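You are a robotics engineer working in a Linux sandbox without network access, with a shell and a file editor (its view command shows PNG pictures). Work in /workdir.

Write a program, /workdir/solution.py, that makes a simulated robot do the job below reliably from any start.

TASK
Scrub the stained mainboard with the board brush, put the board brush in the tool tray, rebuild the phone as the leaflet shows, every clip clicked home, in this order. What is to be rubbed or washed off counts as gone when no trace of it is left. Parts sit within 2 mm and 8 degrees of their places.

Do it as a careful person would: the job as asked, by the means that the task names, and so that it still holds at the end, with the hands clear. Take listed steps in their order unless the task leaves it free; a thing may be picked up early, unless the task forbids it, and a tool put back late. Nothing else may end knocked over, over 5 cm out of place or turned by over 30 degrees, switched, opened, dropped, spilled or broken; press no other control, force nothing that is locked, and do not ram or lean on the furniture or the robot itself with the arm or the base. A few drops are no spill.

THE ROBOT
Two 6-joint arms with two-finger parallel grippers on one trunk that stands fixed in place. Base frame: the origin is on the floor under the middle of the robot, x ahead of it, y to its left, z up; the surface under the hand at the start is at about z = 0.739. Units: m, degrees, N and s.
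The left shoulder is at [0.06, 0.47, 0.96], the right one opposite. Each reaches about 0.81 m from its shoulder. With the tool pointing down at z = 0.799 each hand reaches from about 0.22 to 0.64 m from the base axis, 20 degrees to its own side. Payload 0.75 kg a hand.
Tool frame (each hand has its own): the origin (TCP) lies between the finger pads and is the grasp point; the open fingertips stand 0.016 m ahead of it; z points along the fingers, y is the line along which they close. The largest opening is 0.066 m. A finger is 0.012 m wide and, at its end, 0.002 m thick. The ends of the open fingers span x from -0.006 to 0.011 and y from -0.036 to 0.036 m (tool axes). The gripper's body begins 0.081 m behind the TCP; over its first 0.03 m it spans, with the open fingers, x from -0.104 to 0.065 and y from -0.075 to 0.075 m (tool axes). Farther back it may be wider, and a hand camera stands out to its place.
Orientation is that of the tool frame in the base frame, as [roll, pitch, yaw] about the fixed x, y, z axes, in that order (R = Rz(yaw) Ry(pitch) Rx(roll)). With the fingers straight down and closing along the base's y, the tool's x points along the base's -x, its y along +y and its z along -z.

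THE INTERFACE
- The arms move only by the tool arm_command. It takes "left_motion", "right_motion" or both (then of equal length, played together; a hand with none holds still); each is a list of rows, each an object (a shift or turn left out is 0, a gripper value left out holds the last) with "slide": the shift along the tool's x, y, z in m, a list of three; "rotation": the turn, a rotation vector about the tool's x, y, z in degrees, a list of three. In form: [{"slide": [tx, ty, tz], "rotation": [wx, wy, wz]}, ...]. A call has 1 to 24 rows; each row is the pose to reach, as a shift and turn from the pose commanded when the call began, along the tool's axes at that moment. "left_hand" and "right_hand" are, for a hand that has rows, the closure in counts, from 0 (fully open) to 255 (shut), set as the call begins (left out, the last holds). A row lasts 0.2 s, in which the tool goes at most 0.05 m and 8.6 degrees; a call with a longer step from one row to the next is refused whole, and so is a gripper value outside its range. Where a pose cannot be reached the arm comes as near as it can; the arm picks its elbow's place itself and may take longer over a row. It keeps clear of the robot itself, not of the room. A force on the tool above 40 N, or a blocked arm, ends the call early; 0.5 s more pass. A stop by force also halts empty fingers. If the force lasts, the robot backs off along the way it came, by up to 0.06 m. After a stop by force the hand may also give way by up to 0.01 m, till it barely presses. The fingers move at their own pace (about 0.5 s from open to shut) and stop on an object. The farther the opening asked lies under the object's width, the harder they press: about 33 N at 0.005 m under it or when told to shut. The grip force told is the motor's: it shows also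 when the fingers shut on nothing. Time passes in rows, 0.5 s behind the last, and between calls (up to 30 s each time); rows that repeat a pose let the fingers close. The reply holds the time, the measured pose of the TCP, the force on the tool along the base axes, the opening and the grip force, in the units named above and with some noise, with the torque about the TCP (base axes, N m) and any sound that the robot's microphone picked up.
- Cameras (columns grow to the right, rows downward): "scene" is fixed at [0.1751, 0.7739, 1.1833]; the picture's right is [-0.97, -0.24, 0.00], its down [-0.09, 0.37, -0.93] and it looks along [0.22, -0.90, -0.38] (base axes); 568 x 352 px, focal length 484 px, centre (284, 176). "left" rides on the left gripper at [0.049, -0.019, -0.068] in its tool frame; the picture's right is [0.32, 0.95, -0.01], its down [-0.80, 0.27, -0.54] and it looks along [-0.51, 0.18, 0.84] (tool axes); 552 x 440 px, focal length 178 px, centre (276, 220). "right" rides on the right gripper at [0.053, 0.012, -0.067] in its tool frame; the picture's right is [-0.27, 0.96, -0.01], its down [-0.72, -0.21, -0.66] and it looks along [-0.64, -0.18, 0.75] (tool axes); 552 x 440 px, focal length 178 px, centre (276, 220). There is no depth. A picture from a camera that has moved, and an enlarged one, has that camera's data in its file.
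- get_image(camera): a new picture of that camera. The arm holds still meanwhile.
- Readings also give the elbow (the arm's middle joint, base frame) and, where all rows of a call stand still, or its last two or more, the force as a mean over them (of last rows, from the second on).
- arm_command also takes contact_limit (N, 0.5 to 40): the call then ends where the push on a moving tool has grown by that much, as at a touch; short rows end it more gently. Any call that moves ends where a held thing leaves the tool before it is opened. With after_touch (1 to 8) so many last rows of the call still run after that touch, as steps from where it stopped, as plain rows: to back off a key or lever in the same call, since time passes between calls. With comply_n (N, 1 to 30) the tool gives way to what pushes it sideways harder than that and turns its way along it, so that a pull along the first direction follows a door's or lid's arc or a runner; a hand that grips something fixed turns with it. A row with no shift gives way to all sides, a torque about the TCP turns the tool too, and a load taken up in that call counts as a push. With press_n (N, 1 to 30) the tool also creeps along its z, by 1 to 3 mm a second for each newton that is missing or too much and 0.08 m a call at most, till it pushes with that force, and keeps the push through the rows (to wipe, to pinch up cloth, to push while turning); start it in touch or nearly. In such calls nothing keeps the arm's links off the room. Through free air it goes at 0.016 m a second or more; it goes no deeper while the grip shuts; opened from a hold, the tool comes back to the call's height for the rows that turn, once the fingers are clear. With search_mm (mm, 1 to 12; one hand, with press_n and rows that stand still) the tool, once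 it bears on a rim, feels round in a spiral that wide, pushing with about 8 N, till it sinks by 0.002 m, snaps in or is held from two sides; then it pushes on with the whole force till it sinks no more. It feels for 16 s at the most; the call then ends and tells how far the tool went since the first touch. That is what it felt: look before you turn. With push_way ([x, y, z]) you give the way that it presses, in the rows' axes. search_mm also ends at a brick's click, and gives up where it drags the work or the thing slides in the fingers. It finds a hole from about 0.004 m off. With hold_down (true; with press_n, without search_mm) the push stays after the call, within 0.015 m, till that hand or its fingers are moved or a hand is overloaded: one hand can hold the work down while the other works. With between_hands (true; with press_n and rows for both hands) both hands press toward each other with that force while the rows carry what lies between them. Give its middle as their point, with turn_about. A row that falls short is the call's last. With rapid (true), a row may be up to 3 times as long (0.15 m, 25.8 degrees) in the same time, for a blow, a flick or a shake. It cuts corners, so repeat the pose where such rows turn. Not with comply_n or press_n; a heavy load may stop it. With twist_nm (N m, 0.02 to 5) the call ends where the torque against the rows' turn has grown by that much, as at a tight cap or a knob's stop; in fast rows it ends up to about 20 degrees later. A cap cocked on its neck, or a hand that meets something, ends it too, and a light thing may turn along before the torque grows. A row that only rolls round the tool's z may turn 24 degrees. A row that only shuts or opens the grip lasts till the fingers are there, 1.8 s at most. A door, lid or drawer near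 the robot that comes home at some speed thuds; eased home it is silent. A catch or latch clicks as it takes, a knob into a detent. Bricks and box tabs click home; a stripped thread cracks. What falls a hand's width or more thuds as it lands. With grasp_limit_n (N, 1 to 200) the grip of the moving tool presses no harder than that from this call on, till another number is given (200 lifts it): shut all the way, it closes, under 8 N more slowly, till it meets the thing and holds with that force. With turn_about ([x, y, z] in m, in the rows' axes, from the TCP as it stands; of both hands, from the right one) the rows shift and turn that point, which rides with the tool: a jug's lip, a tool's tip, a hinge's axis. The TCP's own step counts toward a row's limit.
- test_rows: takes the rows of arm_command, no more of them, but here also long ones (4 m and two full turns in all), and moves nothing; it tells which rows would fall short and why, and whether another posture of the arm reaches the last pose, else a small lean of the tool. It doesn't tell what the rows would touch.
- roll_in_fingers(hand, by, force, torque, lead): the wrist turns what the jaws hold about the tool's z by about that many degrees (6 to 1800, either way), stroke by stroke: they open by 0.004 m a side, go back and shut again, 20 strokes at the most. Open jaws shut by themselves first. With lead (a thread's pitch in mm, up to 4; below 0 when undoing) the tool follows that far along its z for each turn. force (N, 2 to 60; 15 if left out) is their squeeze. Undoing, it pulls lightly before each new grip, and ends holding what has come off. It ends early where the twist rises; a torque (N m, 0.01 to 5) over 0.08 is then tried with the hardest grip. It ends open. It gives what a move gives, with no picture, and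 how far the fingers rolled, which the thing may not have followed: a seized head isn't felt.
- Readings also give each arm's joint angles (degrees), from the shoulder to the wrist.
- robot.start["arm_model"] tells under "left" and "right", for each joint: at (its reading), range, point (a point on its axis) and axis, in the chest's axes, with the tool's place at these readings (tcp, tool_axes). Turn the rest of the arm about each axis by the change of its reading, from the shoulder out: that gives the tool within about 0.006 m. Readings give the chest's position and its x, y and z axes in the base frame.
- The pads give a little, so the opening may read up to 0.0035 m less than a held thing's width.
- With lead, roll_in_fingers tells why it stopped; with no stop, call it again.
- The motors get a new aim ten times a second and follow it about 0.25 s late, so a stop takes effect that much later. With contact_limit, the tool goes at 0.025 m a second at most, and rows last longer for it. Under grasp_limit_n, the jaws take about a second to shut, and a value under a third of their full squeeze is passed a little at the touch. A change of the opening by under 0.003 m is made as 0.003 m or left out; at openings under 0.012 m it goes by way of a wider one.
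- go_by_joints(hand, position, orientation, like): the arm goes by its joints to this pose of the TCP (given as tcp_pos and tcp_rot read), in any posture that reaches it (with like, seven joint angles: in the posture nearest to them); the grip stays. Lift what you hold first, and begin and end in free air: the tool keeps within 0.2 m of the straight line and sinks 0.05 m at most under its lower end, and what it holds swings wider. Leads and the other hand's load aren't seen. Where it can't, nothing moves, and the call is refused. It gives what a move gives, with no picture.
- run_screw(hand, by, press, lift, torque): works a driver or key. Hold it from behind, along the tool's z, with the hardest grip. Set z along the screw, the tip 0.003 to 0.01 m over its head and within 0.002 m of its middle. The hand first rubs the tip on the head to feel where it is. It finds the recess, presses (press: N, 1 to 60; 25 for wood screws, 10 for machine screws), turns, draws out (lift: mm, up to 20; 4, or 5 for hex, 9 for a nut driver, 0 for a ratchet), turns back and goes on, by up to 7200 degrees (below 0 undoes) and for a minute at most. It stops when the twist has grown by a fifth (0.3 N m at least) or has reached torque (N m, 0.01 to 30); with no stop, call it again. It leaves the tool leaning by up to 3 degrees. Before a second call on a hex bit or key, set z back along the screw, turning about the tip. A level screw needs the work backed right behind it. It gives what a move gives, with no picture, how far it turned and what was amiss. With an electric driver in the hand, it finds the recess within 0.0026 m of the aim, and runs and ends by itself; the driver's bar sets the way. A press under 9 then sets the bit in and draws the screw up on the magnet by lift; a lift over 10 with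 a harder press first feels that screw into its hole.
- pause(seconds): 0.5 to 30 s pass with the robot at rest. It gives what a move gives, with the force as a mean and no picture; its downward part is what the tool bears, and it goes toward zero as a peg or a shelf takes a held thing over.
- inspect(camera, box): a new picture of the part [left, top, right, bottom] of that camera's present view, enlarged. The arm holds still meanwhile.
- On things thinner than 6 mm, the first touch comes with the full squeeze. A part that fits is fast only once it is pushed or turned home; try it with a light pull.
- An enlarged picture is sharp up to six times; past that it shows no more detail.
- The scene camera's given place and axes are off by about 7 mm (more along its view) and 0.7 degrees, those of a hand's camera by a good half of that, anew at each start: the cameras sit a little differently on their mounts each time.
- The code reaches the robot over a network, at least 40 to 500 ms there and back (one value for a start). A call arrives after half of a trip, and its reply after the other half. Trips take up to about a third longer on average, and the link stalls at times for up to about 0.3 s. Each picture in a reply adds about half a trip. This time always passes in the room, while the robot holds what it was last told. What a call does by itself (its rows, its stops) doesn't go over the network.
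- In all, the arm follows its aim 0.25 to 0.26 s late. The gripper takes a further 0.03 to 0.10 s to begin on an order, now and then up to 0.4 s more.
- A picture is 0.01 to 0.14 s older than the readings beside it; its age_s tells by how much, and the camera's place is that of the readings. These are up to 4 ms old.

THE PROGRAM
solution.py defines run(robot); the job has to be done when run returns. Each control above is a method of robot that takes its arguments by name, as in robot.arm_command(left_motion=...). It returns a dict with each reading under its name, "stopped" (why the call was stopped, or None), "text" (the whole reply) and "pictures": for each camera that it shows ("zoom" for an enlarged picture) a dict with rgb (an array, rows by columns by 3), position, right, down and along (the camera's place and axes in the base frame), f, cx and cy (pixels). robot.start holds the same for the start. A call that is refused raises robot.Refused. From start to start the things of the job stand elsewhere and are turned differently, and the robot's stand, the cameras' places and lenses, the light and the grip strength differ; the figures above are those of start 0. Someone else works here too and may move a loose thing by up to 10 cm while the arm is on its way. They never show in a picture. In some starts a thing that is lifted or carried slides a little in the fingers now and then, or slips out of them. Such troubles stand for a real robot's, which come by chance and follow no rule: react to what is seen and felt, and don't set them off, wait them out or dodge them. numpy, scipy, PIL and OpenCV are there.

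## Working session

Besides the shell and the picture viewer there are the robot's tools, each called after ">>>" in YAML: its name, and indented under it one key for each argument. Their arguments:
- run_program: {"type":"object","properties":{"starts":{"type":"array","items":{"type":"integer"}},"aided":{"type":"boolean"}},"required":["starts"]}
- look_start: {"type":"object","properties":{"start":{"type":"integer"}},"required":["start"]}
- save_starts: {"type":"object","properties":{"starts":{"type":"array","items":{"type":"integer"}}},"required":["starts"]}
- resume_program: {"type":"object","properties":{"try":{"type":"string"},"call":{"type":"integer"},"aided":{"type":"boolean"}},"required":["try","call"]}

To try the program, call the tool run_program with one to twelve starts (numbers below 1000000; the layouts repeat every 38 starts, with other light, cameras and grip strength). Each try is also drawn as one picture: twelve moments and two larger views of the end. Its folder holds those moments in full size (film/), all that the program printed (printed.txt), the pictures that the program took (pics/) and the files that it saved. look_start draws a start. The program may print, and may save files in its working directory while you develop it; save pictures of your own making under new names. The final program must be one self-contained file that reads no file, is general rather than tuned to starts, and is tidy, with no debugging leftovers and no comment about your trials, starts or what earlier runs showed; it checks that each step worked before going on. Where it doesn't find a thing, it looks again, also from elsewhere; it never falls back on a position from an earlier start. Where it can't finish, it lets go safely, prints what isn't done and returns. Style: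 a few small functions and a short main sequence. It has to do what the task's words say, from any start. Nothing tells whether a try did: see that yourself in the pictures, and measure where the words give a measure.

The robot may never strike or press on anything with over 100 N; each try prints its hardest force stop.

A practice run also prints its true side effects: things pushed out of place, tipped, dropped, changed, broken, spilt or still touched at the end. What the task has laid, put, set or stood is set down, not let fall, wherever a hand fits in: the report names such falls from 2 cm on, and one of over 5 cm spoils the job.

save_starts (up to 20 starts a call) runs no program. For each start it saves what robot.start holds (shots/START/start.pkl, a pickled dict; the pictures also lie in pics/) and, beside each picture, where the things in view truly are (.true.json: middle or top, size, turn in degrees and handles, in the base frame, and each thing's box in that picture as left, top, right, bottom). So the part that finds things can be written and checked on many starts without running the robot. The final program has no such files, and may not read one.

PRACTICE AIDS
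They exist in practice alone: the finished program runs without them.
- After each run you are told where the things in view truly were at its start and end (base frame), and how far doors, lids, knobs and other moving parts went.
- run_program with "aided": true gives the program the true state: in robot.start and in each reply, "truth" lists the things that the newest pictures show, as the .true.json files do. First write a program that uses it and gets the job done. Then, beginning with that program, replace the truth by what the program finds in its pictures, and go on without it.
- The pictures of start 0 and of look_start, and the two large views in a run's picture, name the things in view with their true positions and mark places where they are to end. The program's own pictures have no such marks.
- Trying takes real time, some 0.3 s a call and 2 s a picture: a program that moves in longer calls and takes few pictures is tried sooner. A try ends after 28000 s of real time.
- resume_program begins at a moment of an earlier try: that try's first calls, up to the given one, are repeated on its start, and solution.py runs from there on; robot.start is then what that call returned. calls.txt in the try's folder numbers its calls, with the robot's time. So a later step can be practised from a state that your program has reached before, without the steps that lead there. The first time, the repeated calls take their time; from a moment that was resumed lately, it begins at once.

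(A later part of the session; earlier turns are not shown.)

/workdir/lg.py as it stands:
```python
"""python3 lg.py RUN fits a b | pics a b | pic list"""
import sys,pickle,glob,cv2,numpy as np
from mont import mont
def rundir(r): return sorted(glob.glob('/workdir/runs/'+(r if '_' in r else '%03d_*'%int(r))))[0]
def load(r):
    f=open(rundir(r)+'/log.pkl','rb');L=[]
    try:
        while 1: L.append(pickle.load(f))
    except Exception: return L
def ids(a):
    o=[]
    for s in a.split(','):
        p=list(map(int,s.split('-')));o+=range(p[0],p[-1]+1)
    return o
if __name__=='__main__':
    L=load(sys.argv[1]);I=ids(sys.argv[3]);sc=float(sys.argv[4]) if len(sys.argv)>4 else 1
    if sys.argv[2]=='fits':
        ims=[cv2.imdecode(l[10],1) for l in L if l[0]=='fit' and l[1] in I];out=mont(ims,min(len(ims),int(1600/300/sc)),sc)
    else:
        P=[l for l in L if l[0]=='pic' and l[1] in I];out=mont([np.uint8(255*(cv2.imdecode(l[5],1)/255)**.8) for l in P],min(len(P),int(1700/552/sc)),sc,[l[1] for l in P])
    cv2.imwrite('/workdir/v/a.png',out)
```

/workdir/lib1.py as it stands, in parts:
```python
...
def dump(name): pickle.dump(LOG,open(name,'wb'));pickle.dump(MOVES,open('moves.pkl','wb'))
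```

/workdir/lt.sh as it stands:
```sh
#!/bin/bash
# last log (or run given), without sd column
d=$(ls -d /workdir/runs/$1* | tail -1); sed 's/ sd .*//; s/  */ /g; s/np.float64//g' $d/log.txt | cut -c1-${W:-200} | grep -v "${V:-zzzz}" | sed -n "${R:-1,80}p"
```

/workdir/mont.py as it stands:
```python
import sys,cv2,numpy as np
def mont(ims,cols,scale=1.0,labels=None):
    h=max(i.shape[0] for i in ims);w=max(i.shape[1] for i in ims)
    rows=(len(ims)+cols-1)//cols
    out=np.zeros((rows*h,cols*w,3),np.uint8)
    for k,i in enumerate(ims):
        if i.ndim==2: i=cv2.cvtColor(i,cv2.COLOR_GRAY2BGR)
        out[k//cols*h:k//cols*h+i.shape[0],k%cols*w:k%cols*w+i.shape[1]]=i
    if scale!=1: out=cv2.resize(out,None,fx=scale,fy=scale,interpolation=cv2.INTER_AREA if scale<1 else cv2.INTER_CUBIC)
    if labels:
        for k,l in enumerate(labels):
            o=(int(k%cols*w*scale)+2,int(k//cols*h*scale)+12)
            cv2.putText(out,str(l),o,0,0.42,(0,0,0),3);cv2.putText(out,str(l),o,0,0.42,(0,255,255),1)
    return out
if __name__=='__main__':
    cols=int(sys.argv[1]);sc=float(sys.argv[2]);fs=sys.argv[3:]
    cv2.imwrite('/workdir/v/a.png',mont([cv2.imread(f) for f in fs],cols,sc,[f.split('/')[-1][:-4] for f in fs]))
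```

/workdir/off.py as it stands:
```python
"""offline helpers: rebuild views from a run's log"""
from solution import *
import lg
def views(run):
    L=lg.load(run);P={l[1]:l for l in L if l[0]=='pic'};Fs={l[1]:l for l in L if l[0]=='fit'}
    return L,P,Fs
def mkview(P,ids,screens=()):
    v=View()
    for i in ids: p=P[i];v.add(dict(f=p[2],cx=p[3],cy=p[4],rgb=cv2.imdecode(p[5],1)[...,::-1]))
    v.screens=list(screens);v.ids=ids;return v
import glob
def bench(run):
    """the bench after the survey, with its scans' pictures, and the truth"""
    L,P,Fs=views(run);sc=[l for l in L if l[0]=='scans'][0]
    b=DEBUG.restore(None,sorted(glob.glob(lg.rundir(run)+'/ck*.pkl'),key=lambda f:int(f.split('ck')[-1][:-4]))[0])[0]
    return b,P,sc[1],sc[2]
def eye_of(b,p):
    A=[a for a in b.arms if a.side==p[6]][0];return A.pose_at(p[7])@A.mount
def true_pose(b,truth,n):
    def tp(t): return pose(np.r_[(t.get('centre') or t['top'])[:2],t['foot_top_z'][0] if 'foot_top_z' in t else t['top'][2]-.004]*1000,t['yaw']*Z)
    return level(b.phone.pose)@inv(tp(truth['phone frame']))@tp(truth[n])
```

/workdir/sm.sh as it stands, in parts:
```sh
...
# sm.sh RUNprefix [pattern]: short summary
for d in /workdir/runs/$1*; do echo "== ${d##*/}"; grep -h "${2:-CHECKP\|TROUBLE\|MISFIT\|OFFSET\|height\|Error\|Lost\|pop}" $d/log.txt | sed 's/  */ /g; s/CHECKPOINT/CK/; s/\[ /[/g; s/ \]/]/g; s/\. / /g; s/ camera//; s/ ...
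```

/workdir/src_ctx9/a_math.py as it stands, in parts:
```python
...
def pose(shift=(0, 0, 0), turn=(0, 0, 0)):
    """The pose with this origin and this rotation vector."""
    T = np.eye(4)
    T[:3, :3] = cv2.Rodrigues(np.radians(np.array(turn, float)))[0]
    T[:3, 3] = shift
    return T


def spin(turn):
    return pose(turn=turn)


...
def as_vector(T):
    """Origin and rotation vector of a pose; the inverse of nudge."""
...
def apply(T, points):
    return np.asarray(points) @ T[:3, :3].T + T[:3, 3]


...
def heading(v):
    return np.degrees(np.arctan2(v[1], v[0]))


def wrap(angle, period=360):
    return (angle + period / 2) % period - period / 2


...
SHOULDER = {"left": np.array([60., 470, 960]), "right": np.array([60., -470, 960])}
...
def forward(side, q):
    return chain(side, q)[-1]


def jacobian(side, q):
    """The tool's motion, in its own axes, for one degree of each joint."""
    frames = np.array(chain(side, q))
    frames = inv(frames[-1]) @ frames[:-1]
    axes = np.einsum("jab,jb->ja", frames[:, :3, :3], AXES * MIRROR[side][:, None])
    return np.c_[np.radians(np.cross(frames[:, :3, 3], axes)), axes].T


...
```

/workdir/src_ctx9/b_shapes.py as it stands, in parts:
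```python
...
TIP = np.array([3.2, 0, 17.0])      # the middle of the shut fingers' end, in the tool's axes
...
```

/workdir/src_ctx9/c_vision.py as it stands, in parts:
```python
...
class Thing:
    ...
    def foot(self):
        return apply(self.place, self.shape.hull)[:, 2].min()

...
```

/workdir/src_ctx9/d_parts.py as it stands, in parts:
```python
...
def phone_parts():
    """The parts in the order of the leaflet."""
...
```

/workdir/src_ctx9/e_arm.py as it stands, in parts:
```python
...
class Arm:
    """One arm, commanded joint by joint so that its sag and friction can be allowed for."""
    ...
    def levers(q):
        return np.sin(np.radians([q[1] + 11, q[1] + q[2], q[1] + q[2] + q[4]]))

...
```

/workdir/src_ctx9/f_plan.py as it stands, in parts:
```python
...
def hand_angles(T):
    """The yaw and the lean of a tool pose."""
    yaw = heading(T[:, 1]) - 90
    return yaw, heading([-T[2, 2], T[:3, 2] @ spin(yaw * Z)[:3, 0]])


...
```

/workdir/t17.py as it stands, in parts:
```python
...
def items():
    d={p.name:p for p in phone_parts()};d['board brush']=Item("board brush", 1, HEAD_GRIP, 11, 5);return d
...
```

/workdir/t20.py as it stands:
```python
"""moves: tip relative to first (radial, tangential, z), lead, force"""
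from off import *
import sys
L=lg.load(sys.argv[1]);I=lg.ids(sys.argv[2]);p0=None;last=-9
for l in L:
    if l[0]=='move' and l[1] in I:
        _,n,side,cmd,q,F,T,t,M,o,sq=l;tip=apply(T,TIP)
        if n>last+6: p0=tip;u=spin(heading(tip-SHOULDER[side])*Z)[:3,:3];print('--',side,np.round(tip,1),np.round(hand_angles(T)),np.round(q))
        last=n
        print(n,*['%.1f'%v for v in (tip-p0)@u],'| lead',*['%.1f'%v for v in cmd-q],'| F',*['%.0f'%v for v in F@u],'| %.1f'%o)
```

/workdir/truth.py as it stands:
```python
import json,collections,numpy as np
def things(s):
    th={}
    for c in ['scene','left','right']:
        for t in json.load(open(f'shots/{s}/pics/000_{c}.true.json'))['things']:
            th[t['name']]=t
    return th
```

```bash
cd /workdir && python3 - <<'E'
import pickle,numpy as np
for c in (621,757,871,1089):
    t=pickle.load(open('runs/039_start48/ck%d.pkl'%c,'rb'))[4]
    print(c,*['%s %s %s|'%(n[:4],np.round(np.r_[t[n]['centre'][:2],t[n]['foot_top_z'][0]]*1000),t[n]['yaw']) for n in ('coin motor','earpiece','loudspeaker','selfie camera','fingerprint sensor') if n in t], t['small parts tray'])
E
W=170 R=1,400 ./lt.sh 039_start48 | grep -v "fit" | awk -F'[[ ]' '$2>=757 && $2<830'
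```

```text
621 coin [533. 126. 752.] 104.0| earp [598. 130. 752.] -83.0| loud [454. 178. 752.] -72.0| self [593. 183. 752.] -100.0| fing [459. 124. 752.] -119.0| {'name': 'small parts tray', 'centre': [0.524, 0.208, 0.746], 'size': [0.24, 0.22, 0.015], 'yaw': -89.0, 'tilt': 0, 'foot_top_z': [0.739, 0.754]}
757 coin [533. 126. 752.] 104.0| earp [598. 130. 752.] -83.0| loud [454. 178. 752.] -72.0| self [593. 183. 752.] -100.0| fing [459. 124. 752.] -119.0| {'name': 'small parts tray', 'centre': [0.524, 0.208, 0.746], 'size': [0.24, 0.22, 0.015], 'yaw': -89.0, 'tilt': 0, 'foot_top_z': [0.739, 0.754]}
871 coin [501.  80. 739.] -124.0| earp [598. 130. 752.] -83.0| loud [456. 191. 742.] -88.0| self [593. 183. 752.] -100.0| fing [489. -13. 767.] -115.0| {'name': 'small parts tray', 'centre': [0.526, 0.207, 0.746], 'size': [0.24, 0.22, 0.015], 'yaw': -88.0, 'tilt': 0, 'foot_top_z': [0.739, 0.754]}
1089 coin [501.  80. 739.] -124.0| earp [593. 153. 743.] -31.0| loud [456. 191. 742.] -88.0| self [576. 206. 743.] -63.0| fing [489. -13. 767.] -115.0| {'name': 'small parts tray', 'centre': [0.526, 0.207, 0.746], 'size': [0.24, 0.22, 0.015], 'yaw': -88.0, 'tilt': 0, 'foot_top_z': [0.739, 0.754]}
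[757 1122s] MISFIT 127 board shield q 0.83 [ 0. -0.1 0.1 0.2 -0.1 -0.8] [-42.6 0.4 6. -1. ] tilt 0
[757 1122s] CHECKPOINT 13 fingerprint sensor cpu 77
[766 1139s] INSPECT 128 fingerprint sensor h280 score 1.49 like 0.88 [455.9 125. 10.8] off 2 tilt 9 yaw -1 true [459. 124.] 0 -119.0
[772 1149s] INSPECT 129 fingerprint sensor h50 score 1.66 like 0.88 [456. 124.4 12. ] off 1 tilt 1 yaw 2 true [459. 124.] 0 -119.0
[772 1149s] plan fingerprint sensor left direct [-43. 20.] [-35. 20.] 11.6 cost 1.2
[786 1170s] steer 4 from [ 2.39 -1.11 8.46 -0.15 -0.74 0.1 ] to [-0.36 -0.01 -0.18 0.24 0.02 -0.09] q [41. 38. 93. 2. 28. -3.]
[792 1177s] steer 5 from [ 2.65 -0.98 6.77 -0.07 -0.8 0.01] to [ 0.42 -0.26 -0.14 0.11 -0.15 0.1 ] q [41. 39. 93. 2. 27. -3.]
[794 1177s] before [ 0.25 0.52 -0.21 0.08 0.1 0.1 ] [ 3.5 -1. -5. ]
[797 1185s] opening 11.2 of 11.6, rose 15.7
[799 1185s] load 0.72 0.74
[799 1185s] OFFSET [-0. -0. 0.]
[811 1200s] load 0.61 0.60
[824 1217s] steer 13 from [ 1.48 1.81 1.81 -0. -0.28 0.39] to [ 0.03 -0.31 0.29 -0.26 0.06 0.06] q [51. 59. 49. -8. 51. 20.]
[826 1217s] load 0.59 0.61
[826 1217s] hover [0.06 0.25 2.94 0.91 0.58 0.2 ] [-3.3 4.7 0.1]
```

```bash
cd /workdir && python3 - <<'E'
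from off import *
from truth import things
import collections,pickle,glob
R=collections.defaultdict(list)
def tp(t): return pose(np.r_[t['centre'][:2],t['foot_top_z'][0]]*1000,t['yaw']*Z)
TT={}
for d in sorted(glob.glob('runs/*')):
    f=sorted(glob.glob(d+'/ck*.pkl'),key=lambda f:int(f.split('ck')[-1][:-4]))
    if f and int(f[0].split('ck')[-1][:-4])<200:
        try: TT[int(d.split('start')[-1].split('_')[0])%38]=pickle.load(open(f[0],'rb'))[4]
        except Exception as e: pass
print(sorted(TT))
for s,t in TT.items():
    for ref,names in (('small parts tray',['coin motor','earpiece','loudspeaker','selfie camera','fingerprint sensor','charging board','stained mainboard']),('large parts tray',['flat battery','link ribbon','board shield','back cover','camera bezel'])):
        for n in names:
            if ref in t and n in t and 'foot_top_z' in t[n] and 'foot_top_z' in t[ref]:
                R[n].append(as_vector(inv(tp(t[ref]))@tp(t[n]))[[0,1,2,5]])
for k,v in R.items():
    v=np.array(v)
    print(k,len(v),'z',v[:,2].min().round(1),v[:,2].max().round(1),' '.join('%.0f,%.0f,%.0f'%(a[0],a[1],wrap(a[3],180)) for a in v[:16]))
E
```

```text
[0, 1, 2, 3, 4, 6, 7, 8, 9, 10, 12, 15, 18, 19, 20, 21, 26, 28, 29, 33, 35, 36]
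coin motor 22 z 13.0 13.0 27,70,16 77,13,-7 80,13,-16 26,70,8 81,7,-16 80,9,0 82,13,14 26,70,-8 81,10,-11 27,71,12 80,11,0 83,9,-12 81,7,-8 27,70,1 26,71,21 82,7,-9
earpiece 22 z 13.0 13.0 80,69,0 80,70,0 80,70,0 79,70,0 80,70,0 79,69,1 82,71,7 79,71,0 81,71,-1 80,70,0 79,68,-4 78,69,-22 81,70,0 81,73,-5 78,71,20 77,70,0
loudspeaker 22 z 13.0 13.0 28,-69,-16 23,-65,25 23,-73,-10 30,-66,20 24,-65,9 23,-69,27 30,-67,8 23,-70,17 28,-70,-27 22,-65,-16 24,-70,-20 28,-68,1 22,-65,18 26,-66,-12 29,-69,-6 29,-65,25
selfie camera 22 z 13.0 13.0 79,9,-15 29,72,-21 27,70,0 79,8,5 28,69,7 26,69,0 25,71,-23 83,10,-6 23,70,11 80,10,8 29,71,2 27,70,0 28,70,0 78,9,11 79,10,-18 26,70,0
fingerprint sensor 22 z 13.0 13.0 82,-65,8 80,-68,0 81,-68,0 78,-66,16 82,-67,-17 79,-68,0 80,-69,0 80,-68,0 80,-67,0 79,-66,-2 80,-67,0 84,-71,5 80,-68,0 79,-68,0 78,-67,-9 76,-64,-3
charging board 22 z 13.0 13.0 22,-6,6 25,-2,15 26,-7,12 26,-2,1 23,-9,-8 24,-3,-19 23,-6,-9 30,-5,-18 23,-2,-14 30,-4,24 26,-6,-17 29,-4,5 23,-7,19 22,-2,-9 22,-7,-23 28,-9,10
stained mainboard 22 z 13.0 13.0 -50,-45,0 -50,-46,0 -49,-45,0 -50,-45,1 -49,-45,0 -50,-45,0 -50,-45,0 -49,-46,0 -50,-45,0 -50,-44,0 -50,-45,0 -49,-44,0 -49,-45,0 -50,-45,-1 -49,-45,0 -49,-45,0
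flat battery 22 z 12.0 14.0 -51,-4,0 -51,-6,-12 -54,-7,-10 -59,-3,-17 -56,-0,-27 -54,-5,3 -59,-1,-34 -60,-8,-4 -59,-6,-3 -57,-6,-4 -51,-5,11 -58,-6,11 -56,-2,-7 -58,-5,-4 -54,-1,-3 -55,-5,6
link ribbon 22 z 12.0 14.0 -55,-86,0 -55,-85,0 -58,-90,0 -54,-85,0 -57,-87,0 -55,-86,0 -58,-91,2 -59,-91,0 -56,-87,0 -58,-92,-1 -56,-86,-1 -54,-85,0 -57,-90,0 -53,-81,-2 -54,-82,0 -60,-91,0
board shield 22 z 12.0 14.0 60,-58,-22 52,-50,-5 62,-57,-11 53,-54,-16 56,-52,9 53,-57,15 63,-59,-13 55,-59,21 61,-56,21 63,-63,17 52,-58,-29 50,-52,-3 57,-53,-5 52,-52,19 49,-61,-27 55,-62,29
back cover 22 z 15.0 18.0 1,73,-8 3,73,-10 4,79,-12 -2,72,-14 -3,79,-12 5,73,3 1,78,-9 -0,79,-10 2,72,-8 0,73,3 4,76,-6 4,73,-12 3,75,-4 2,71,-15 5,70,-5 4,75,-6
camera bezel 22 z 12.0 14.0 59,8,-7 56,7,-8 59,6,-30 51,5,7 58,5,-11 58,6,-18 61,7,-8 61,9,7 55,8,-6 59,12,12 58,9,3 55,13,-4 59,7,9 56,5,-8 51,6,-14 57,9,-22
```

```bash
cd /workdir
for s in 39 41 45 73; do grep -h "CHECKP\|press " runs/039_start$s/log.txt | sed 's/  */ /g; s/CHECKPOINT//; s/cpu.*//' | cut -c1-150; done | head -60
```

```text
[169 204s]  2 selfie camera 
[315 403s] press [-50. 20.] [-1. 2.27 -1.38] 7:-0.8/10 12:-1.1/14 17:-1.2/17 22:-1.1/20 27:-1.2/24 32:-1.2/29 37:-1.4/31
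[372 483s] press [-51. 20.] [-0.66 0.1 -1.67] 7:-0.4/8 12:-0.6/11 17:-0.9/15 22:-1.0/17 27:-1.5/19 32:-1.5/24 37:-1.5/27 42:-1.7/29
[409 540s] press [-51. 20.] [-0.46 0.82 -0.88] 7:-0.2/8 12:-0.5/12 17:-0.5/16 22:-0.6/19 27:-0.6/23 32:-0.9/26
[411 543s]  3 coin motor 
[533 702s]  4 earpiece 
[648 852s] press [-50. 16.] [-0.09 0.11 -0.45] 7:-0.3/8 12:-0.5/12
[662 875s]  5 wide camera 
[805 1091s] press [40. 25.] [-0.81 -0.62 -1.33] 7:-1.1/9C 12:-1.3/13C
[807 1094s]  10 flat battery 
[912 1244s] press [39. 12.] [-0.3 -0.22 -0.59] 7:-0.1/10 12:-0.6/14
[926 1267s]  end
[169 210s]  2 selfie camera 
[365 479s] press [36. 39.] [-1.07 -6.31 -3.37] 7:-2.6/10 12:-3.4/14 17:-3.5/17 22:-3.5/21 27:-3.4/20 32:-3.3/25 37:-3.4/28 42:-3.4/31
[407 542s] press [36. 39.] [-2.13 -4.55 -4.39] 7:-0.1/8 12:-4.8/11 17:-4.8/14 22:-4.3/17 27:-4.4/22
[454 611s] press [36. 40.] [-4.31 -5.71 -4.97] 7:-0.2/8 12:-0.1/13 17:-0.3/16 22:-4.0/23C 27:-5.0/27C
[456 614s]  3 coin motor 
[578 779s] press [-38. 30.] [-0.14 -0.17 -0.3 ] 7:-0.3/9
[614 834s] press [-39. 30.] [-0.34 -0.06 -0.74] 7:-0.1/8 12:-0.7/10
[655 909s]  4 earpiece 
[803 1134s]  5 wide camera 
[923 1310s] press [35. 32.] [-3.04 -2.86 -0.82] 7:-0.4/12 12:-0.4/15 17:-0.4/19 22:-0.3/24 27:-0.2/28 32:-0.8/34
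[968 1376s] press [37. 30.] [-1.36 -1.82 -0.3 ] 7:-0.1/12 12:-0.2/16 17:-0.3/19 22:-0.3/23 27:-0.3/27 32:-0.3/32
[970 1380s]  10 flat battery 
[1115 1571s] press [36. 15.] [-0.08 -0.05 -0.49] 7:-0.5/9 12:-0.5/14
[1145 1620s] press [36. 16.] [ 0.12 -0.23 -0.25] 7:-0.2/10
[1159 1643s]  end
[170 195s]  2 selfie camera 
[182 258s]  2 selfie camera 
[296 430s] press [ 49. -12.] [ 0.6 0.62 -1.37] 7:-0.5/10 12:-1.3/14C 17:-1.4/20C
[298 434s]  3 coin motor 
[395 584s] press [ 63. -12.] [ 0.02 0.04 -0.52] 7:-0.5/8 12:-0.5/16
[409 608s]  4 earpiece 
[511 768s] press [ 47. -11.] [ 0.2 0.39 -0.44] 7:-0.3/10 12:-0.4/16
[541 820s] press [ 47. -11.] [ 0.14 0.41 -0.56] 7:-0.3/10 12:-0.6/15
[555 844s]  5 wide camera 
[849 1264s] press [48. 12.] [-0.24 -0.61 -1.06] 7:-0.0/10 12:-1.1/13C 17:-1.1/18C
[851 1267s]  10 flat battery 
[944 1416s] press [ 32. -12.] [ 0.5 0.36 -0.13] 7:-0.1/12
[958 1440s]  end
```

```bash
cd /workdir && W=150 R=1,400 ./lt.sh 039_start39 | grep -v " fit\|steer" | awk -F'[[ ]' '$2>=280 && $2<412'; python3 t20.py 039_start39 362-374,401-411;  W=150 R=1,900 ./lt.sh 039_start41 | grep -v " fit\|steer" | awk -F'[[ ]' '$2>=880 && $2<971';python3 t20.py 039_start41 915-925,960-970
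```

```text
[288 366s] MISFIT 44 selfie camera q 0.48 [-1.2 0.3 3.1 -0.2 3.6 -0.1] [-68.8 7.1 5. -90. ] tilt 7
[305 391s] touch [-0.36 1.15 1.04] 0.0 askew 1.1
[306 392s] drag [-0.16 -2. 0.14] [-10.8 14.1 7.6]
[307 393s] drag [-0.65 -0.22 -0.11] [ 2.5 -0.7 6.4]
[308 395s] dragged [-0.26 -1.17 1.09]
[315 403s] press [-50. 20.] [-1. 2.27 -1.38] 7:-0.8/10 12:-1.1/14 17:-1.2/17 22:-1.1/20 27:-1.2/24 32:-1.2/29 37:-1.4/31
[317 406s] height -0.3 False
[329 427s] MISFIT 50 selfie camera q 0.56 [ 0.4 -0.1 0.8 -2.4 -0.1 0. ] [-66.7 7.7 5. -89. ] tilt 0
[362 472s] touch [-0.82 0.73 1.28] 0.0 askew 0.3
[363 473s] drag [-0.58 -2.93 0.47] [ 10.1 -12.7 -2.4]
[364 474s] dragged [ 0.05 6.26 -0.05]
[372 483s] press [-51. 20.] [-0.66 0.1 -1.67] 7:-0.4/8 12:-0.6/11 17:-0.9/15 22:-1.0/17 27:-1.5/19 32:-1.5/24 37:-1.5/27 42:-1.7/29
[374 486s] height -1.7 False
[386 507s] MISFIT 56 selfie camera q 0.59 [ 0.4 -0.2 0.5 0.4 -1.1 2. ] [-66.9 6.7 5. -88. ] tilt 0
[401 531s] touch [-0.16 -0.18 1.3 ] 0.0 askew 0.5
[402 532s] drag [ 0.64 -0.3 -0.51] [ 11.2 -14.2 -2.5]
[403 533s] dragged [-0.43 1.59 1.12]
[409 540s] press [-51. 20.] [-0.46 0.82 -0.88] 7:-0.2/8 12:-0.5/12 17:-0.5/16 22:-0.6/19 27:-0.6/23 32:-0.9/26
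[410 541s] TEXT ['heard: snap']
[411 543s] height 0.2 True
[411 543s] CHECKPOINT 3 coin motor cpu 37
-- left [490.8  12.3 769.3] [-50.  21.] [47. 55. 58. -1. 46. -9.]
362 0.0 0.0 0.0 | lead 0.0 -0.2 -0.2 -0.2 0.1 0.1 | F 3 -1 5 | 0.0
363 -2.3 3.7 -0.5 | lead -0.5 -1.9 0.1 -0.1 -0.3 0.0 | F 16 -1 -2 | 0.0
364 -3.4 4.4 -1.3 | lead 0.1 -0.3 -0.3 -0.1 -0.1 0.1 | F -15 -1 5 | 0.0
365 -3.3 4.6 -1.8 | lead 0.0 0.3 0.2 0.1 0.7 0.1 | F 7 -0 9 | 0.0
366 -3.5 4.3 -2.0 | lead 0.0 1.0 0.7 -0.0 1.1 0.0 | F -4 0 11 | 0.0
367 -3.6 4.4 -2.3 | lead 0.0 1.6 1.2 0.0 1.7 0.1 | F -3 0 15 | 0.0
368 -3.7 4.3 -2.3 | lead 0.0 2.3 1.6 0.0 2.2 0.1 | F 2 1 18 | 0.0
369 -3.8 4.0 -2.8 | lead 0.1 2.9 2.0 -0.1 2.8 0.1 | F 10 1 20 | 0.0
370 -3.9 4.0 -2.9 | lead 0.1 3.6 2.5 -0.1 3.4 0.1 | F 2 1 25 | 0.0
371 -4.0 4.1 -2.8 | lead 0.1 4.3 2.9 -0.1 3.9 -0.0 | F 2 1 27 | 0.0
372 -4.0 4.0 -3.0 | lead 0.1 4.9 3.4 -0.2 4.5 -0.0 | F 17 1 30 | 0.0
373 -3.1 4.3 -2.4 | lead 0.0 -1.7 -0.3 -0.2 -0.2 -0.1 | F -1 -0 -1 | 0.0
374 -2.4 4.0 10.2 | lead 0.0 -2.3 -0.9 -0.1 0.2 0.1 | F 2 -1 -7 | 0.0
-- left [491.1  11.6 769.4] [-48.  20.] [47. 55. 58. -1. 46. -6.]
401 0.0 0.0 0.0 | lead 0.0 -0.2 -0.2 -0.0 0.2 0.1 | F 3 -0 5 | 0.0
402 -1.6 0.8 0.5 | lead -0.7 -1.9 0.2 0.3 -0.1 -0.7 | F 18 -2 -2 | 0.0
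403 -1.5 1.0 -0.2 | lead 0.0 -0.2 -0.4 0.0 0.4 0.3 | F 1 0 5 | 0.0
404 -1.9 0.7 -0.4 | lead 0.0 0.4 0.3 -0.1 0.4 0.1 | F -0 -0 8 | 0.0
405 -2.1 0.7 -0.6 | lead 0.1 1.0 0.7 -0.2 0.9 0.1 | F -3 -0 13 | 0.0
406 -2.1 0.8 -0.7 | lead 0.1 1.7 1.2 -0.2 1.5 0.1 | F 8 1 16 | 0.0
407 -2.1 0.9 -0.8 | lead 0.1 2.4 1.7 -0.1 2.0 0.1 | F 2 -0 20 | 0.0
408 -2.3 0.9 -0.8 | lead 0.1 3.0 2.1 -0.1 2.6 0.1 | F 10 1 23 | 0.0
409 -2.4 1.2 -1.1 | lead 0.2 3.7 2.6 -0.2 3.1 0.1 | F 17 1 27 | 0.0
410 -3.2 2.2 -1.7 | lead 0.2 -1.6 -0.3 -0.2 -0.7 0.2 | F -6 -0 2 | 0.0
411 -3.7 1.5 9.4 | lead -0.0 -2.3 -1.1 -0.2 0.1 0.2 | F -2 -1 -6 | 0.0
[892 1266s] MISFIT 132 wide camera q 0.60 [ 0.2 0.2 1. -1.7 -0.9 -1.6] [-47.4 23.3 4. -2. ] tilt 0
[917 1303s] touch [ 0.35 -0.92 1.21] 0.8 askew 0.4
[923 1310s] press [35. 32.] [-3.04 -2.86 -0.82] 7:-0.4/12 12:-0.4/15 17:-0.4/19 22:-0.3/24 27:-0.2/28 32:-0.8/34
[925 1313s] height 0.4 False
[941 1336s] MISFIT 138 wide camera q 0.69 [-0.2 0.1 1. 0.9 -1.8 1.6] [-48.5 21.7 4. 1. ] tilt 0
[955 1360s] TEXT ['heard: snap']
[960 1366s] touch [-0.05 -0.43 0.3 ] 0.0 askew 0.4
[961 1368s] drag [ 1.05 0.34 -0.42] [ 8. 5.4 -2.7]
[962 1369s] dragged [-1.9 0.35 0.43]
[968 1376s] press [37. 30.] [-1.36 -1.82 -0.3 ] 7:-0.1/12 12:-0.2/16 17:-0.3/19 22:-0.3/23 27:-0.3/27 32:-0.3/32
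[970 1380s] height 0.1 True
[970 1380s] CHECKPOINT 10 flat battery cpu 96
-- right [571.5 -25.  788.3] [35. 32.] [41. 58. 51. -4. 41.  6.]
915 0.0 0.0 0.0 | lead -0.1 -2.5 -0.4 0.3 -0.3 -0.4 | F 12 -1 -5 | 0.8
916 -0.2 -0.3 -4.3 | lead -0.2 0.5 -0.7 0.2 0.1 0.0 | F -13 0 10 | 0.8
917 -0.4 -0.2 -4.6 | lead -0.1 0.4 -0.2 -0.1 0.2 0.1 | F -8 1 9 | 0.8
918 -0.6 0.1 -5.0 | lead -0.1 1.0 0.3 0.1 0.9 -0.0 | F -8 0 13 | 0.8
919 -0.9 0.1 -5.0 | lead -0.1 1.7 0.9 0.2 1.5 0.1 | F 5 0 15 | 0.8
920 -1.3 0.1 -5.1 | lead -0.1 2.5 1.3 0.3 2.2 0.1 | F 6 1 19 | 0.8
921 -2.3 -0.2 -4.9 | lead 0.0 3.2 2.0 0.3 2.5 0.1 | F 8 0 24 | 0.8
922 -2.4 -0.3 -4.9 | lead 0.0 4.0 2.5 0.6 3.3 -0.1 | F 5 -1 28 | 0.8
923 -4.6 -0.4 -5.5 | lead 0.1 4.7 3.1 0.6 3.3 -0.1 | F -1 -1 34 | 0.8
924 -0.4 -1.0 -3.4 | lead -0.1 -1.4 0.3 -0.2 -1.1 0.1 | F -16 -0 3 | 0.8
925 1.0 -0.4 12.2 | lead -0.1 -2.5 -0.5 -0.3 -0.4 -0.1 | F 10 1 -5 | 0.8
-- right [571.5 -24.2 783. ] [38. 30.] [41. 60. 47. -1. 45.  0.]
960 0.0 0.0 0.0 | lead -0.1 0.2 -0.1 -0.1 0.2 0.0 | F -15 0 9 | 0.0
961 -1.4 1.6 0.4 | lead 0.8 -2.2 0.3 -0.0 -0.3 0.7 | F 10 -1 -3 | 0.0
962 -0.9 1.8 0.1 | lead -0.2 0.3 -0.4 0.1 0.6 -0.4 | F 4 0 9 | 0.0
963 -0.9 1.7 0.0 | lead -0.1 0.9 0.4 -0.0 0.7 0.1 | F -10 1 13 | 0.0
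964 -1.1 1.6 -0.0 | lead -0.1 1.6 0.9 0.1 1.5 0.1 | F 12 -0 16 | 0.0
965 -1.5 1.5 -0.1 | lead -0.0 2.3 1.4 0.2 2.1 -0.1 | F -2 1 20 | 0.0
966 -1.8 1.4 -0.2 | lead 0.0 3.1 1.9 0.2 2.7 0.0 | F 9 1 24 | 0.0
967 -2.3 1.5 -0.2 | lead 0.0 3.9 2.3 0.4 3.4 -0.3 | F -2 -0 28 | 0.0
968 -3.1 1.3 -0.2 | lead 0.0 4.6 2.9 0.4 3.8 -0.3 | F 5 -0 33 | 0.0
969 -1.3 0.5 0.7 | lead -0.0 -1.3 -0.3 -0.1 -0.6 0.1 | F 7 -0 -0 | 0.0
970 -1.3 0.2 14.4 | lead -0.1 -2.5 -0.9 -0.2 -0.2 0.1 | F 0 1 -5 | 0.0
```

```bash
cd /workdir && cat > t22.py <<'E'
"""joint level view of presses"""
from off import *
import sys
L=lg.load(sys.argv[1]);I=lg.ids(sys.argv[2]);last=-9
for l in L:
    if l[0]=='move' and l[1] in I:
        _,n,side,cmd,q,F,T,t,M,o,sq=l;tip=apply(T,TIP)
        if n>last+3: q0=q;p0=tip;u=spin(heading(tip-SHOULDER[side])*Z)[:3,:3];print('--',side,np.round(hand_angles(T)),np.round(q))
        last=n;R=forward(side,q)[:3,:3]
        tau=np.degrees(jacobian(side,q).T)@np.r_[F@R,np.radians(1000*np.array(M)@R)]
        f=lambda v,k=1:' '.join('%.*f'%(k,x) for x in v)
        print(n,f((tip-p0)@u),'| dq',f((q-q0)[[1,2,4]],2),'| lead',f((cmd-q)[[1,2,4]],2),'| tau/K',f((-tau/Arm.STIFFNESS)[[1,2,4]],2),'| F',f(F@u,0),'M %.2f'%(np.array(M)@u)[1])
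E
python3 t22.py 039_start41 917-924,962-969,449-455; python3 t22.py 039_start39 403-410
```

```text
-- right [36. 40.] [ 43.  59.  53. -11.  30.  11.]
449 0.0 0.0 0.0 | dq 0.00 0.00 0.00 | lead -0.29 -0.19 0.26 | tau/K 0.53 -0.02 -0.91 | F -9 0 6 M -0.16
450 -0.7 -0.1 -0.2 | dq -0.01 -0.09 0.41 | lead 0.42 0.35 0.75 | tau/K 1.38 1.02 2.29 | F 1 -0 9 M -0.24
451 -1.5 0.1 -0.1 | dq -0.03 -0.26 0.92 | lead 1.19 1.04 1.23 | tau/K 2.16 1.74 3.91 | F 6 -0 13 M -0.01
452 -1.7 0.1 -0.3 | dq -0.06 -0.21 0.90 | lead 1.97 1.50 2.25 | tau/K 2.71 2.08 4.76 | F 5 -0 16 M -0.38
453 -5.7 -1.3 -4.0 | dq 0.02 -0.25 2.22 | lead 2.65 2.06 1.92 | tau/K 3.44 2.19 3.87 | F -4 -1 24 M -0.48
454 -7.0 -1.4 -5.0 | dq 0.02 -0.23 2.62 | lead 3.41 2.56 2.51 | tau/K 4.29 3.08 6.54 | F 3 -1 27 M -0.66
455 -2.7 -0.8 -1.9 | dq -0.09 0.21 0.68 | lead -1.55 -0.68 -0.91 | tau/K -0.36 -0.63 -2.44 | F -8 -2 -0 M 0.22
-- right [35. 32.] [41. 58. 51. -5. 40.  6.]
917 0.0 0.0 0.0 | dq 0.00 0.00 0.00 | lead 0.37 -0.20 0.16 | tau/K 1.03 0.34 -0.57 | F -8 1 9 M -0.13
918 -0.2 0.3 -0.4 | dq 0.04 -0.05 0.08 | lead 1.02 0.28 0.90 | tau/K 1.63 0.77 0.35 | F -8 0 13 M -0.25
919 -0.4 0.4 -0.4 | dq 0.06 -0.14 0.28 | lead 1.73 0.86 1.54 | tau/K 2.46 1.91 4.35 | F 5 0 15 M -0.45
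920 -0.9 0.4 -0.4 | dq 0.03 -0.13 0.42 | lead 2.49 1.34 2.23 | tau/K 3.14 2.44 5.47 | F 6 1 19 M -0.47
921 -1.9 0.1 -0.3 | dq 0.03 -0.30 1.00 | lead 3.23 2.01 2.48 | tau/K 3.86 2.98 6.35 | F 8 0 24 M -0.26
922 -1.9 -0.0 -0.2 | dq 0.02 -0.30 1.01 | lead 3.97 2.50 3.30 | tau/K 4.39 3.22 6.68 | F 5 -1 28 M -0.70
923 -4.2 -0.2 -0.8 | dq -0.01 -0.41 1.88 | lead 4.73 3.11 3.26 | tau/K 5.06 3.43 6.19 | F -1 -1 34 M -0.80
924 0.1 -0.7 1.2 | dq 0.16 -0.72 0.91 | lead -1.44 0.25 -1.09 | tau/K -0.17 -0.84 -3.97 | F -16 -0 3 M 0.07
-- right [37. 30.] [41. 60. 47. -2. 45.  3.]
962 0.0 0.0 0.0 | dq 0.00 0.00 0.00 | lead 0.32 -0.41 0.61 | tau/K 1.35 1.04 2.02 | F 4 0 9 M 0.20
963 -0.0 -0.1 -0.1 | dq 0.09 -0.20 0.20 | lead 0.87 0.42 0.72 | tau/K 1.53 0.61 -0.49 | F -10 1 13 M -0.27
964 -0.2 -0.2 -0.2 | dq 0.08 -0.18 0.24 | lead 1.61 0.89 1.46 | tau/K 2.78 2.36 5.71 | F 12 -0 16 M -0.02
965 -0.6 -0.3 -0.3 | dq 0.08 -0.21 0.41 | lead 2.35 1.40 2.07 | tau/K 2.92 1.90 3.12 | F -2 1 20 M -0.51
966 -0.9 -0.4 -0.3 | dq 0.06 -0.20 0.51 | lead 3.10 1.89 2.74 | tau/K 3.80 2.92 6.20 | F 9 1 24 M -0.19
967 -1.4 -0.3 -0.3 | dq 0.01 -0.16 0.63 | lead 3.87 2.33 3.40 | tau/K 4.16 2.78 4.86 | F -2 -0 28 M -0.82
968 -2.2 -0.5 -0.3 | dq 0.00 -0.22 0.98 | lead 4.62 2.89 3.82 | tau/K 5.12 3.71 7.44 | F 5 -0 33 M -0.84
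969 -0.5 -1.3 0.6 | dq -0.00 -0.18 0.41 | lead -1.35 -0.28 -0.58 | tau/K 0.19 0.40 1.60 | F 7 -0 -0 M 0.18
-- left [-51.  20.] [47. 55. 58. -1. 46. -9.]
403 0.0 0.0 0.0 | dq 0.00 0.00 0.00 | lead -0.19 -0.40 0.44 | tau/K 0.73 0.52 0.87 | F 1 0 5 M -0.05
404 -0.5 -0.3 -0.2 | dq 0.05 -0.09 0.23 | lead 0.38 0.27 0.42 | tau/K 1.11 0.72 1.00 | F -0 -0 8 M -0.12
405 -0.6 -0.3 -0.5 | dq 0.08 -0.12 0.29 | lead 1.03 0.74 0.94 | tau/K 1.68 0.95 0.94 | F -3 -0 13 M -0.34
406 -0.6 -0.3 -0.5 | dq 0.09 -0.13 0.29 | lead 1.70 1.19 1.53 | tau/K 2.60 2.15 4.75 | F 8 1 16 M -0.38
407 -0.7 -0.1 -0.6 | dq 0.11 -0.16 0.35 | lead 2.36 1.67 2.05 | tau/K 2.84 1.98 3.46 | F 2 -0 20 M -0.55
408 -0.8 -0.1 -0.6 | dq 0.12 -0.19 0.41 | lead 3.03 2.14 2.57 | tau/K 3.69 2.98 6.44 | F 10 1 23 M -0.62
409 -0.9 0.2 -0.9 | dq 0.14 -0.17 0.42 | lead 3.70 2.57 3.15 | tau/K 4.41 3.81 8.85 | F 17 1 27 M -0.63
410 -1.8 1.1 -1.5 | dq 0.13 -0.10 0.54 | lead -1.57 -0.34 -0.70 | tau/K 0.02 -0.32 -1.69 | F -6 -0 2 M 0.04
```

```bash
cd /workdir && cat > t23.py <<'E'
from off import *
import sys,glob,pickle
D=[]
for r in sorted(glob.glob('runs/03[789]_*')):
    for l in lg.load(r[5:]):
        if l[0]=='move':
            _,n,side,cmd,q,F,T,t,M,o,sq=l;R=forward(side,q)[:3,:3]
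            tau=-np.degrees(jacobian(side,q).T)@np.r_[F@R,np.radians(1000*np.array(M)@R)]
            u=spin(heading(T[:3,3]-SHOULDER[side])*Z)[:3,:3]
            D.append(np.r_[cmd-q-Arm.SAG@Arm.levers(q),tau,F@u,q,hand_angles(T)[1],int(r.split('start')[-1].split('_')[0]),n])
D=np.array(D);pickle.dump(D,open('/tmp/D.pkl','wb'))
P=D[D[:,14]>12]
print(len(D),len(P))
for j in range(6):
    a=np.polyfit(P[:,j],P[:,6+j],1);b=np.polyfit(D[:,j],D[:,6+j],1)
    print(j,'K %.0f off %.0f res %.0f'%(np.degrees(a[0])/1000,a[1],np.std(P[:,6+j]-np.polyval(a,P[:,j]))),'range',P[:,j].min().round(1),P[:,j].max().round(1),'all K %.0f'%(np.degrees(b[0])/1000))
for s in np.unique(P[:,22]):
    Q=P[P[:,22]==s]
    if len(Q)>8: print(s,len(Q),[round(np.degrees((Q[:,j]@Q[:,6+j])/(Q[:,j]@Q[:,j]))/1000) for j in (1,2,4)])
for lo in (0,1,2,3):
    Q=P[(P[:,4]>lo)&(P[:,4]<lo+1)];print(lo,len(Q),Q[:,[1,2,4,7,8,10,12,14,21]].mean(0))
E
python3 t23.py
```

```text
10337 463
0 K 76 off 34 res 338 range -1.3 1.3 all K 55
1 K 214 off -504 res 1265 range 1.2 7.3 all K 145
2 K 221 off 734 res 1861 range -0.9 4.5 all K 155
3 K 36 off 6 res 185 range -1.2 1.8 all K 0
4 K 83 off -299 res 1073 range -1.9 6.3 all K 8
5 K 18 off -12 res 106 range -0.6 1.7 all K 0
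2.0 32 [203, 240, 71]
6.0 34 [205, 237, 83]
35.0 86 [207, 261, 83]
36.0 36 [208, 240, 91]
38.0 54 [208, 232, 78]
39.0 20 [204, 235, 72]
40.0 11 [199, 203, 153]
41.0 50 [199, 237, 71]
44.0 11 [198, 328, 103]
46.0 54 [211, 245, 74]
48.0 14 [204, 296, 87]
54.0 10 [185, 167, 11]
73.0 45 [217, 176, 112]
0 137 [   2.58    1.11    0.61 9027.23 4901.05  707.11   -0.43   16.19   14.83]
1 135 [    3.78     1.9      1.41 13615.52  8345.42  1931.9      3.81    22.46    14.44]
2 41 [    4.88     2.6      2.41 17562.29 11251.6   3265.37     6.78    26.02    20.17]
3 13 [    5.5      3.01     3.45 19762.36 12725.82  4203.06     6.85    27.58    26.58]
```

```bash
cd /workdir; cat > t24.py <<'E'
from off import *
from truth import things
import collections
def tp(t): return pose(np.r_[t['centre'][:2],t['foot_top_z'][0]]*1000,t['yaw']*Z)
P=phone_parts();R=collections.defaultdict(list)
for s in range(38):
    t=things(s)
    for i,p in enumerate(P):
        if p.name not in t or 'foot_top_z' not in t[p.name] or p.loose: continue
        others=[(q.name,apply(tp(t[q.name]),q.shape.points)[:,:2]) for q in P[i+1:] if q.name in t and 'foot_top_z' in t[q.name]]
        if not others: continue
        for g,(x,y,yaw,w,_) in enumerate(p.grips[:5] if p.fold<24 else p.grips[:1]):
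            best=(99,'')
            for n,pts in others:
                L=apply(inv(tp(t[p.name])@pose([x,y,0],yaw*Z)),np.c_[pts,0*pts[:,0]])
                L=L[abs(L[:,0])<8]
                if len(L): best=min(best,(round(abs(L[:,1]).min()-w/2),n[:6]))
            R[p.name,g].append(best)
for k,v in R.items():
    v=sorted(v)
    if v[0][0]<25: print(k,len(v),*['%d%s'%a for a in v[:9]])
E
python3 t24.py
```

```text
('loudspeaker', 0) 38 24chargi 24chargi 25chargi 26chargi 28chargi 29chargi 29chargi 29chargi 30chargi
('flat battery', 0) 38 11back c 12back c 13back c 13back c 14back c 16back c 16back c 17back c 17back c
('flat battery', 1) 38 11back c 12back c 13back c 13back c 14back c 14back c 14back c 15back c 16back c
('flat battery', 2) 38 10back c 12back c 12back c 14back c 15back c 16back c 16back c 17back c 17back c
('flat battery', 3) 38 11back c 12back c 13back c 13back c 13back c 14back c 14back c 15back c 16back c
('flat battery', 4) 38 12back c 13back c 13back c 14back c 15back c 15back c 17back c 17back c 17back c
('board shield', 1) 38 13camera 15camera 15camera 17camera 18camera 19camera 21camera 23camera 23camera
('back cover', 0) 38 23camera 26camera 26camera 28camera 29camera 29camera 30camera 30camera 31camera
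('selfie camera', 2) 7 23main c 69coin m 70coin m 70coin m 71coin m 99 99
```

```bash
cd /workdir && W=150 R=1,400 ./lt.sh 039_start38 | awk -F'[[ ]' '$2>=170 && $2<275' | grep -v INSPECT | cut -c1-120 | head -36; python3 t20.py 039_start38 200-220 | head -24
```

```text
[170 180s] CHECKPOINT 7 stained mainboard cpu 23
[192 216s] plan stained mainboard left direct [-98. 20.] [-39. 20.] 45.5 cost 10.6
[195 225s] fit 20 pic 111 l stained mainboard q 0.77 s 1.8 [-0.59 0. 1.26 0.49 -0.11 0.03]
[198 228s] fit 21 pic 112 l stained mainboard q 0.71 s 2.0 [ 0.58 -0.45 1.04 -0.21 -0.09 -0.24]
[201 231s] fit 22 pic 113 l stained mainboard q 0.67 s 1.2 [-0.13 -0.63 0.17 -0.12 -0.13 -0.16]
[205 236s] steer 4 from [ 4.75 -0.38 -0.71 -0.22 -0.41 0.12] to [ 0.61 -0.39 -1.19 -0.2 0.67 -0.14] q [ 18. 40. 89. 28. 
[210 241s] steer 4 from [ 1.66 -0.11 0.54 -0.17 0.47 -0.25] to [-0.64 -0.03 0.01 -0.02 0.79 -1.24] q [ 18. 41. 89. 28. 5
[211 241s] fit 23 pic 114 l stained mainboard q 0.70 s 0.6 [ 0.28 -0.57 0.06 -0.11 -0.05 -0.1 ]
[211 241s] before [-0.22 0.29 0.01 -1.14 -0.24 -0.96] [ 7.5 -1.7 -5.3]
[212 244s] TROUBLE the fingers missed the stained mainboard
[228 263s] plan stained mainboard left direct [ 81. -20.] [-219. -20.] 45.5 cost 10.7
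[231 271s] fit 25 pic 122 l stained mainboard q 0.70 s 1.5 [ 1.13 -0.95 1.23 0.02 -0.37 -0.47]
[234 275s] fit 26 pic 123 l stained mainboard q 0.65 s 2.3 [-0.24 -0.61 0.7 0.34 -0.32 0.12]
[237 278s] fit 27 pic 124 l stained mainboard q 0.64 s 1.7 [ 0.74 -0.03 1.37 0.26 -0.17 0.09]
[238 280s] steer 1 from [ 0.11 0.47 -2.06 0.16 0.17 0.11] to [-0.15 -0.04 0.68 0.04 0.21 -0.01] q [17. 41. 88. 28. 52. 8
[239 282s] steer 0 from [-0.77 0.99 0.02 0.3 0.23 0.09] to [-0.77 0.99 0.02 0.3 0.23 0.09] q [17. 42. 88. 28. 51. 81.]
[241 282s] fit 28 pic 125 l stained mainboard q 0.64 s 1.7 [ 0.74 0.23 1.35 0.24 -0.18 -0.02]
[241 282s] before [ 0.95 -0.35 0.46 0.03 0.35 0.09] [-6.9 1.4 3.4]
[242 285s] TROUBLE the fingers missed the stained mainboard
[245 290s] CHECKPOINT 9 charging board cpu 34
[264 320s] plan charging board left STOP [-32. 5.] [-30. 5.] 19.85 cost 8.6
[267 328s] fit 31 pic 135 l charging board q 0.75 s 0.4 [-0.05 -0.44 0.52 -0.04 -0.06 0.05]
[270 331s] fit 32 pic 136 l charging board q 0.80 s 0.4 [ 0.32 0.3 0.51 0.02 -0.03 -0.03]
[273 335s] fit 33 pic 137 l charging board q 0.74 s 0.6 [ 0.57 0.24 0.19 0.08 -0.05 -0.09]
-- left [498.2 250.  759.8] [-99.  20.] [ 18.  40.  89.  27.  51. -97.]
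202 0.0 0.0 0.0 | lead -0.0 -1.2 -0.4 0.6 -0.3 -0.3 | F 1 -1 -2 | 53.9
203 1.4 0.6 0.2 | lead 0.0 -1.0 -0.3 0.6 0.0 -0.3 | F 2 -0 -1 | 53.9
204 -0.1 -0.3 0.2 | lead -0.0 -1.3 -0.4 0.7 -0.2 -0.4 | F 1 1 -2 | 53.9
205 0.7 -0.4 0.5 | lead 0.0 -1.0 -0.4 0.5 -0.3 -0.4 | F 1 1 -1 | 53.9
206 -0.3 -0.7 -9.2 | lead -0.0 -0.5 -0.6 0.3 -0.1 -0.3 | F -7 -1 2 | 53.9
207 1.4 -0.8 -8.1 | lead 0.0 -2.0 -0.3 0.4 -0.2 0.1 | F 6 2 -6 | 53.9
208 0.7 -1.4 -8.1 | lead -0.0 -0.3 -0.4 0.1 -0.2 -0.0 | F -5 -1 2 | 53.9
209 -0.2 -1.6 -10.1 | lead -0.0 -0.5 -0.3 0.1 -0.4 0.0 | F -7 -1 4 | 53.9
210 2.0 -0.8 -8.7 | lead 0.0 -2.1 -0.3 0.0 -0.0 -0.1 | F 7 2 -5 | 53.9
212 1.5 -0.7 -8.6 | lead 0.0 -2.1 -0.3 0.1 -0.1 0.1 | F 1 -0 -1 | 48.4
213 1.1 -0.2 -8.9 | lead -0.0 -2.1 -0.3 0.4 -0.1 -0.4 | F 0 0 -4 | 54.6
214 1.6 -0.1 40.3 | lead 0.0 -1.9 -0.9 0.0 0.1 0.2 | F 1 -0 -6 | 54.6
216 27.7 46.9 84.7 | lead -0.1 -0.7 -1.1 0.1 -0.0 -0.0 | F -9 -1 -0 | 66.0
219 25.7 -58.3 81.4 | lead -0.1 -1.4 -0.5 0.1 -0.1 0.1 | F -7 1 -2 | 66.0
```

```bash
cd /workdir && python3 lg.py 039_start38 pics 111,114,125 1; python3 t20.py 039_start38 242-242
```

```text
-- left [499.1 247.1 749. ] [ 81. -20.] [17. 42. 88. 28. 52. 81.]
242 0.0 0.0 0.0 | lead -0.0 -0.7 -0.4 -0.1 -0.5 0.0 | F -6 -0 5 | 48.4
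```

View /workdir/v/a.png

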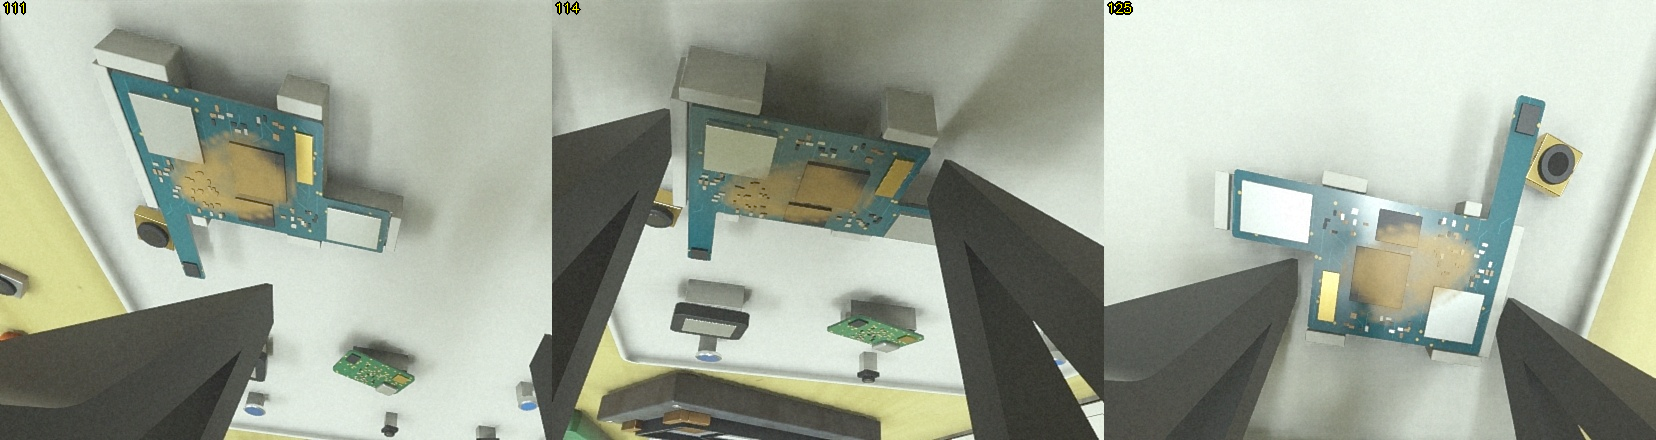

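```bash
cd /workdir; ls runs | grep "03[78]"; for d in runs/038*; do grep -H "plan back\|plan camera bez\|INSPECT.*bezel" $d/log.txt | cut -c1-120| head -4; done; python3 - <<'E'
import lg,glob
for r in sorted(glob.glob('/workdir/runs/038*'))[:1]:
    L=lg.load(r.split('/')[-1])
    print([(l[1],l[3]) for l in L if l[0]=='fit' and l[2] in('camera bezel','back cover')][:22])
E
```

```text
037_start2
037_start35
037_start36
037_start6
038_start35
runs/038_start35/log.txt:[1963 2683s] plan back cover right direct [-103.  -10.] [-267.  -10.] 49.4 cost 1.7
runs/038_start35/log.txt:[2214 2991s] INSPECT 417 camera bezel h280 score 1.83 like 0.9 [ 393.5 -496.4   12.7] off 4 til
runs/038_start35/log.txt:[2220 3000s] INSPECT 418 camera bezel h63 score 1.84 like 0.9 [ 392.9 -495.9   13.4] off 1 tilt
runs/038_start35/log.txt:[2220 3000s] plan camera bezel right direct [-12.   0.] [ 2. -0.] 33.9 cost 0.3
[(381, [[615], [616]]), (382, [[617], [618]]), (383, [619, 620]), (384, [621, 622]), (385, [623]), (386, [624]), (387, [625]), (388, [626]), (391, [631, 632]), (393, [633, 634]), (395, [635, 636]), (397, [637, 638]), (400, [639, 640]), (402, [641, 642]), (414, [671, 672]), (416, [673, 674]), (417, [[675], [676]]), (418, [[677], [678]]), (419, [679]), (420, [680]), (421, [681]), (422, [682])]
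```

```bash
cd /workdir && python3 lg.py 038_start35 pics 617,619,625,675,677,681 0.9
```

```text
(no output)
```

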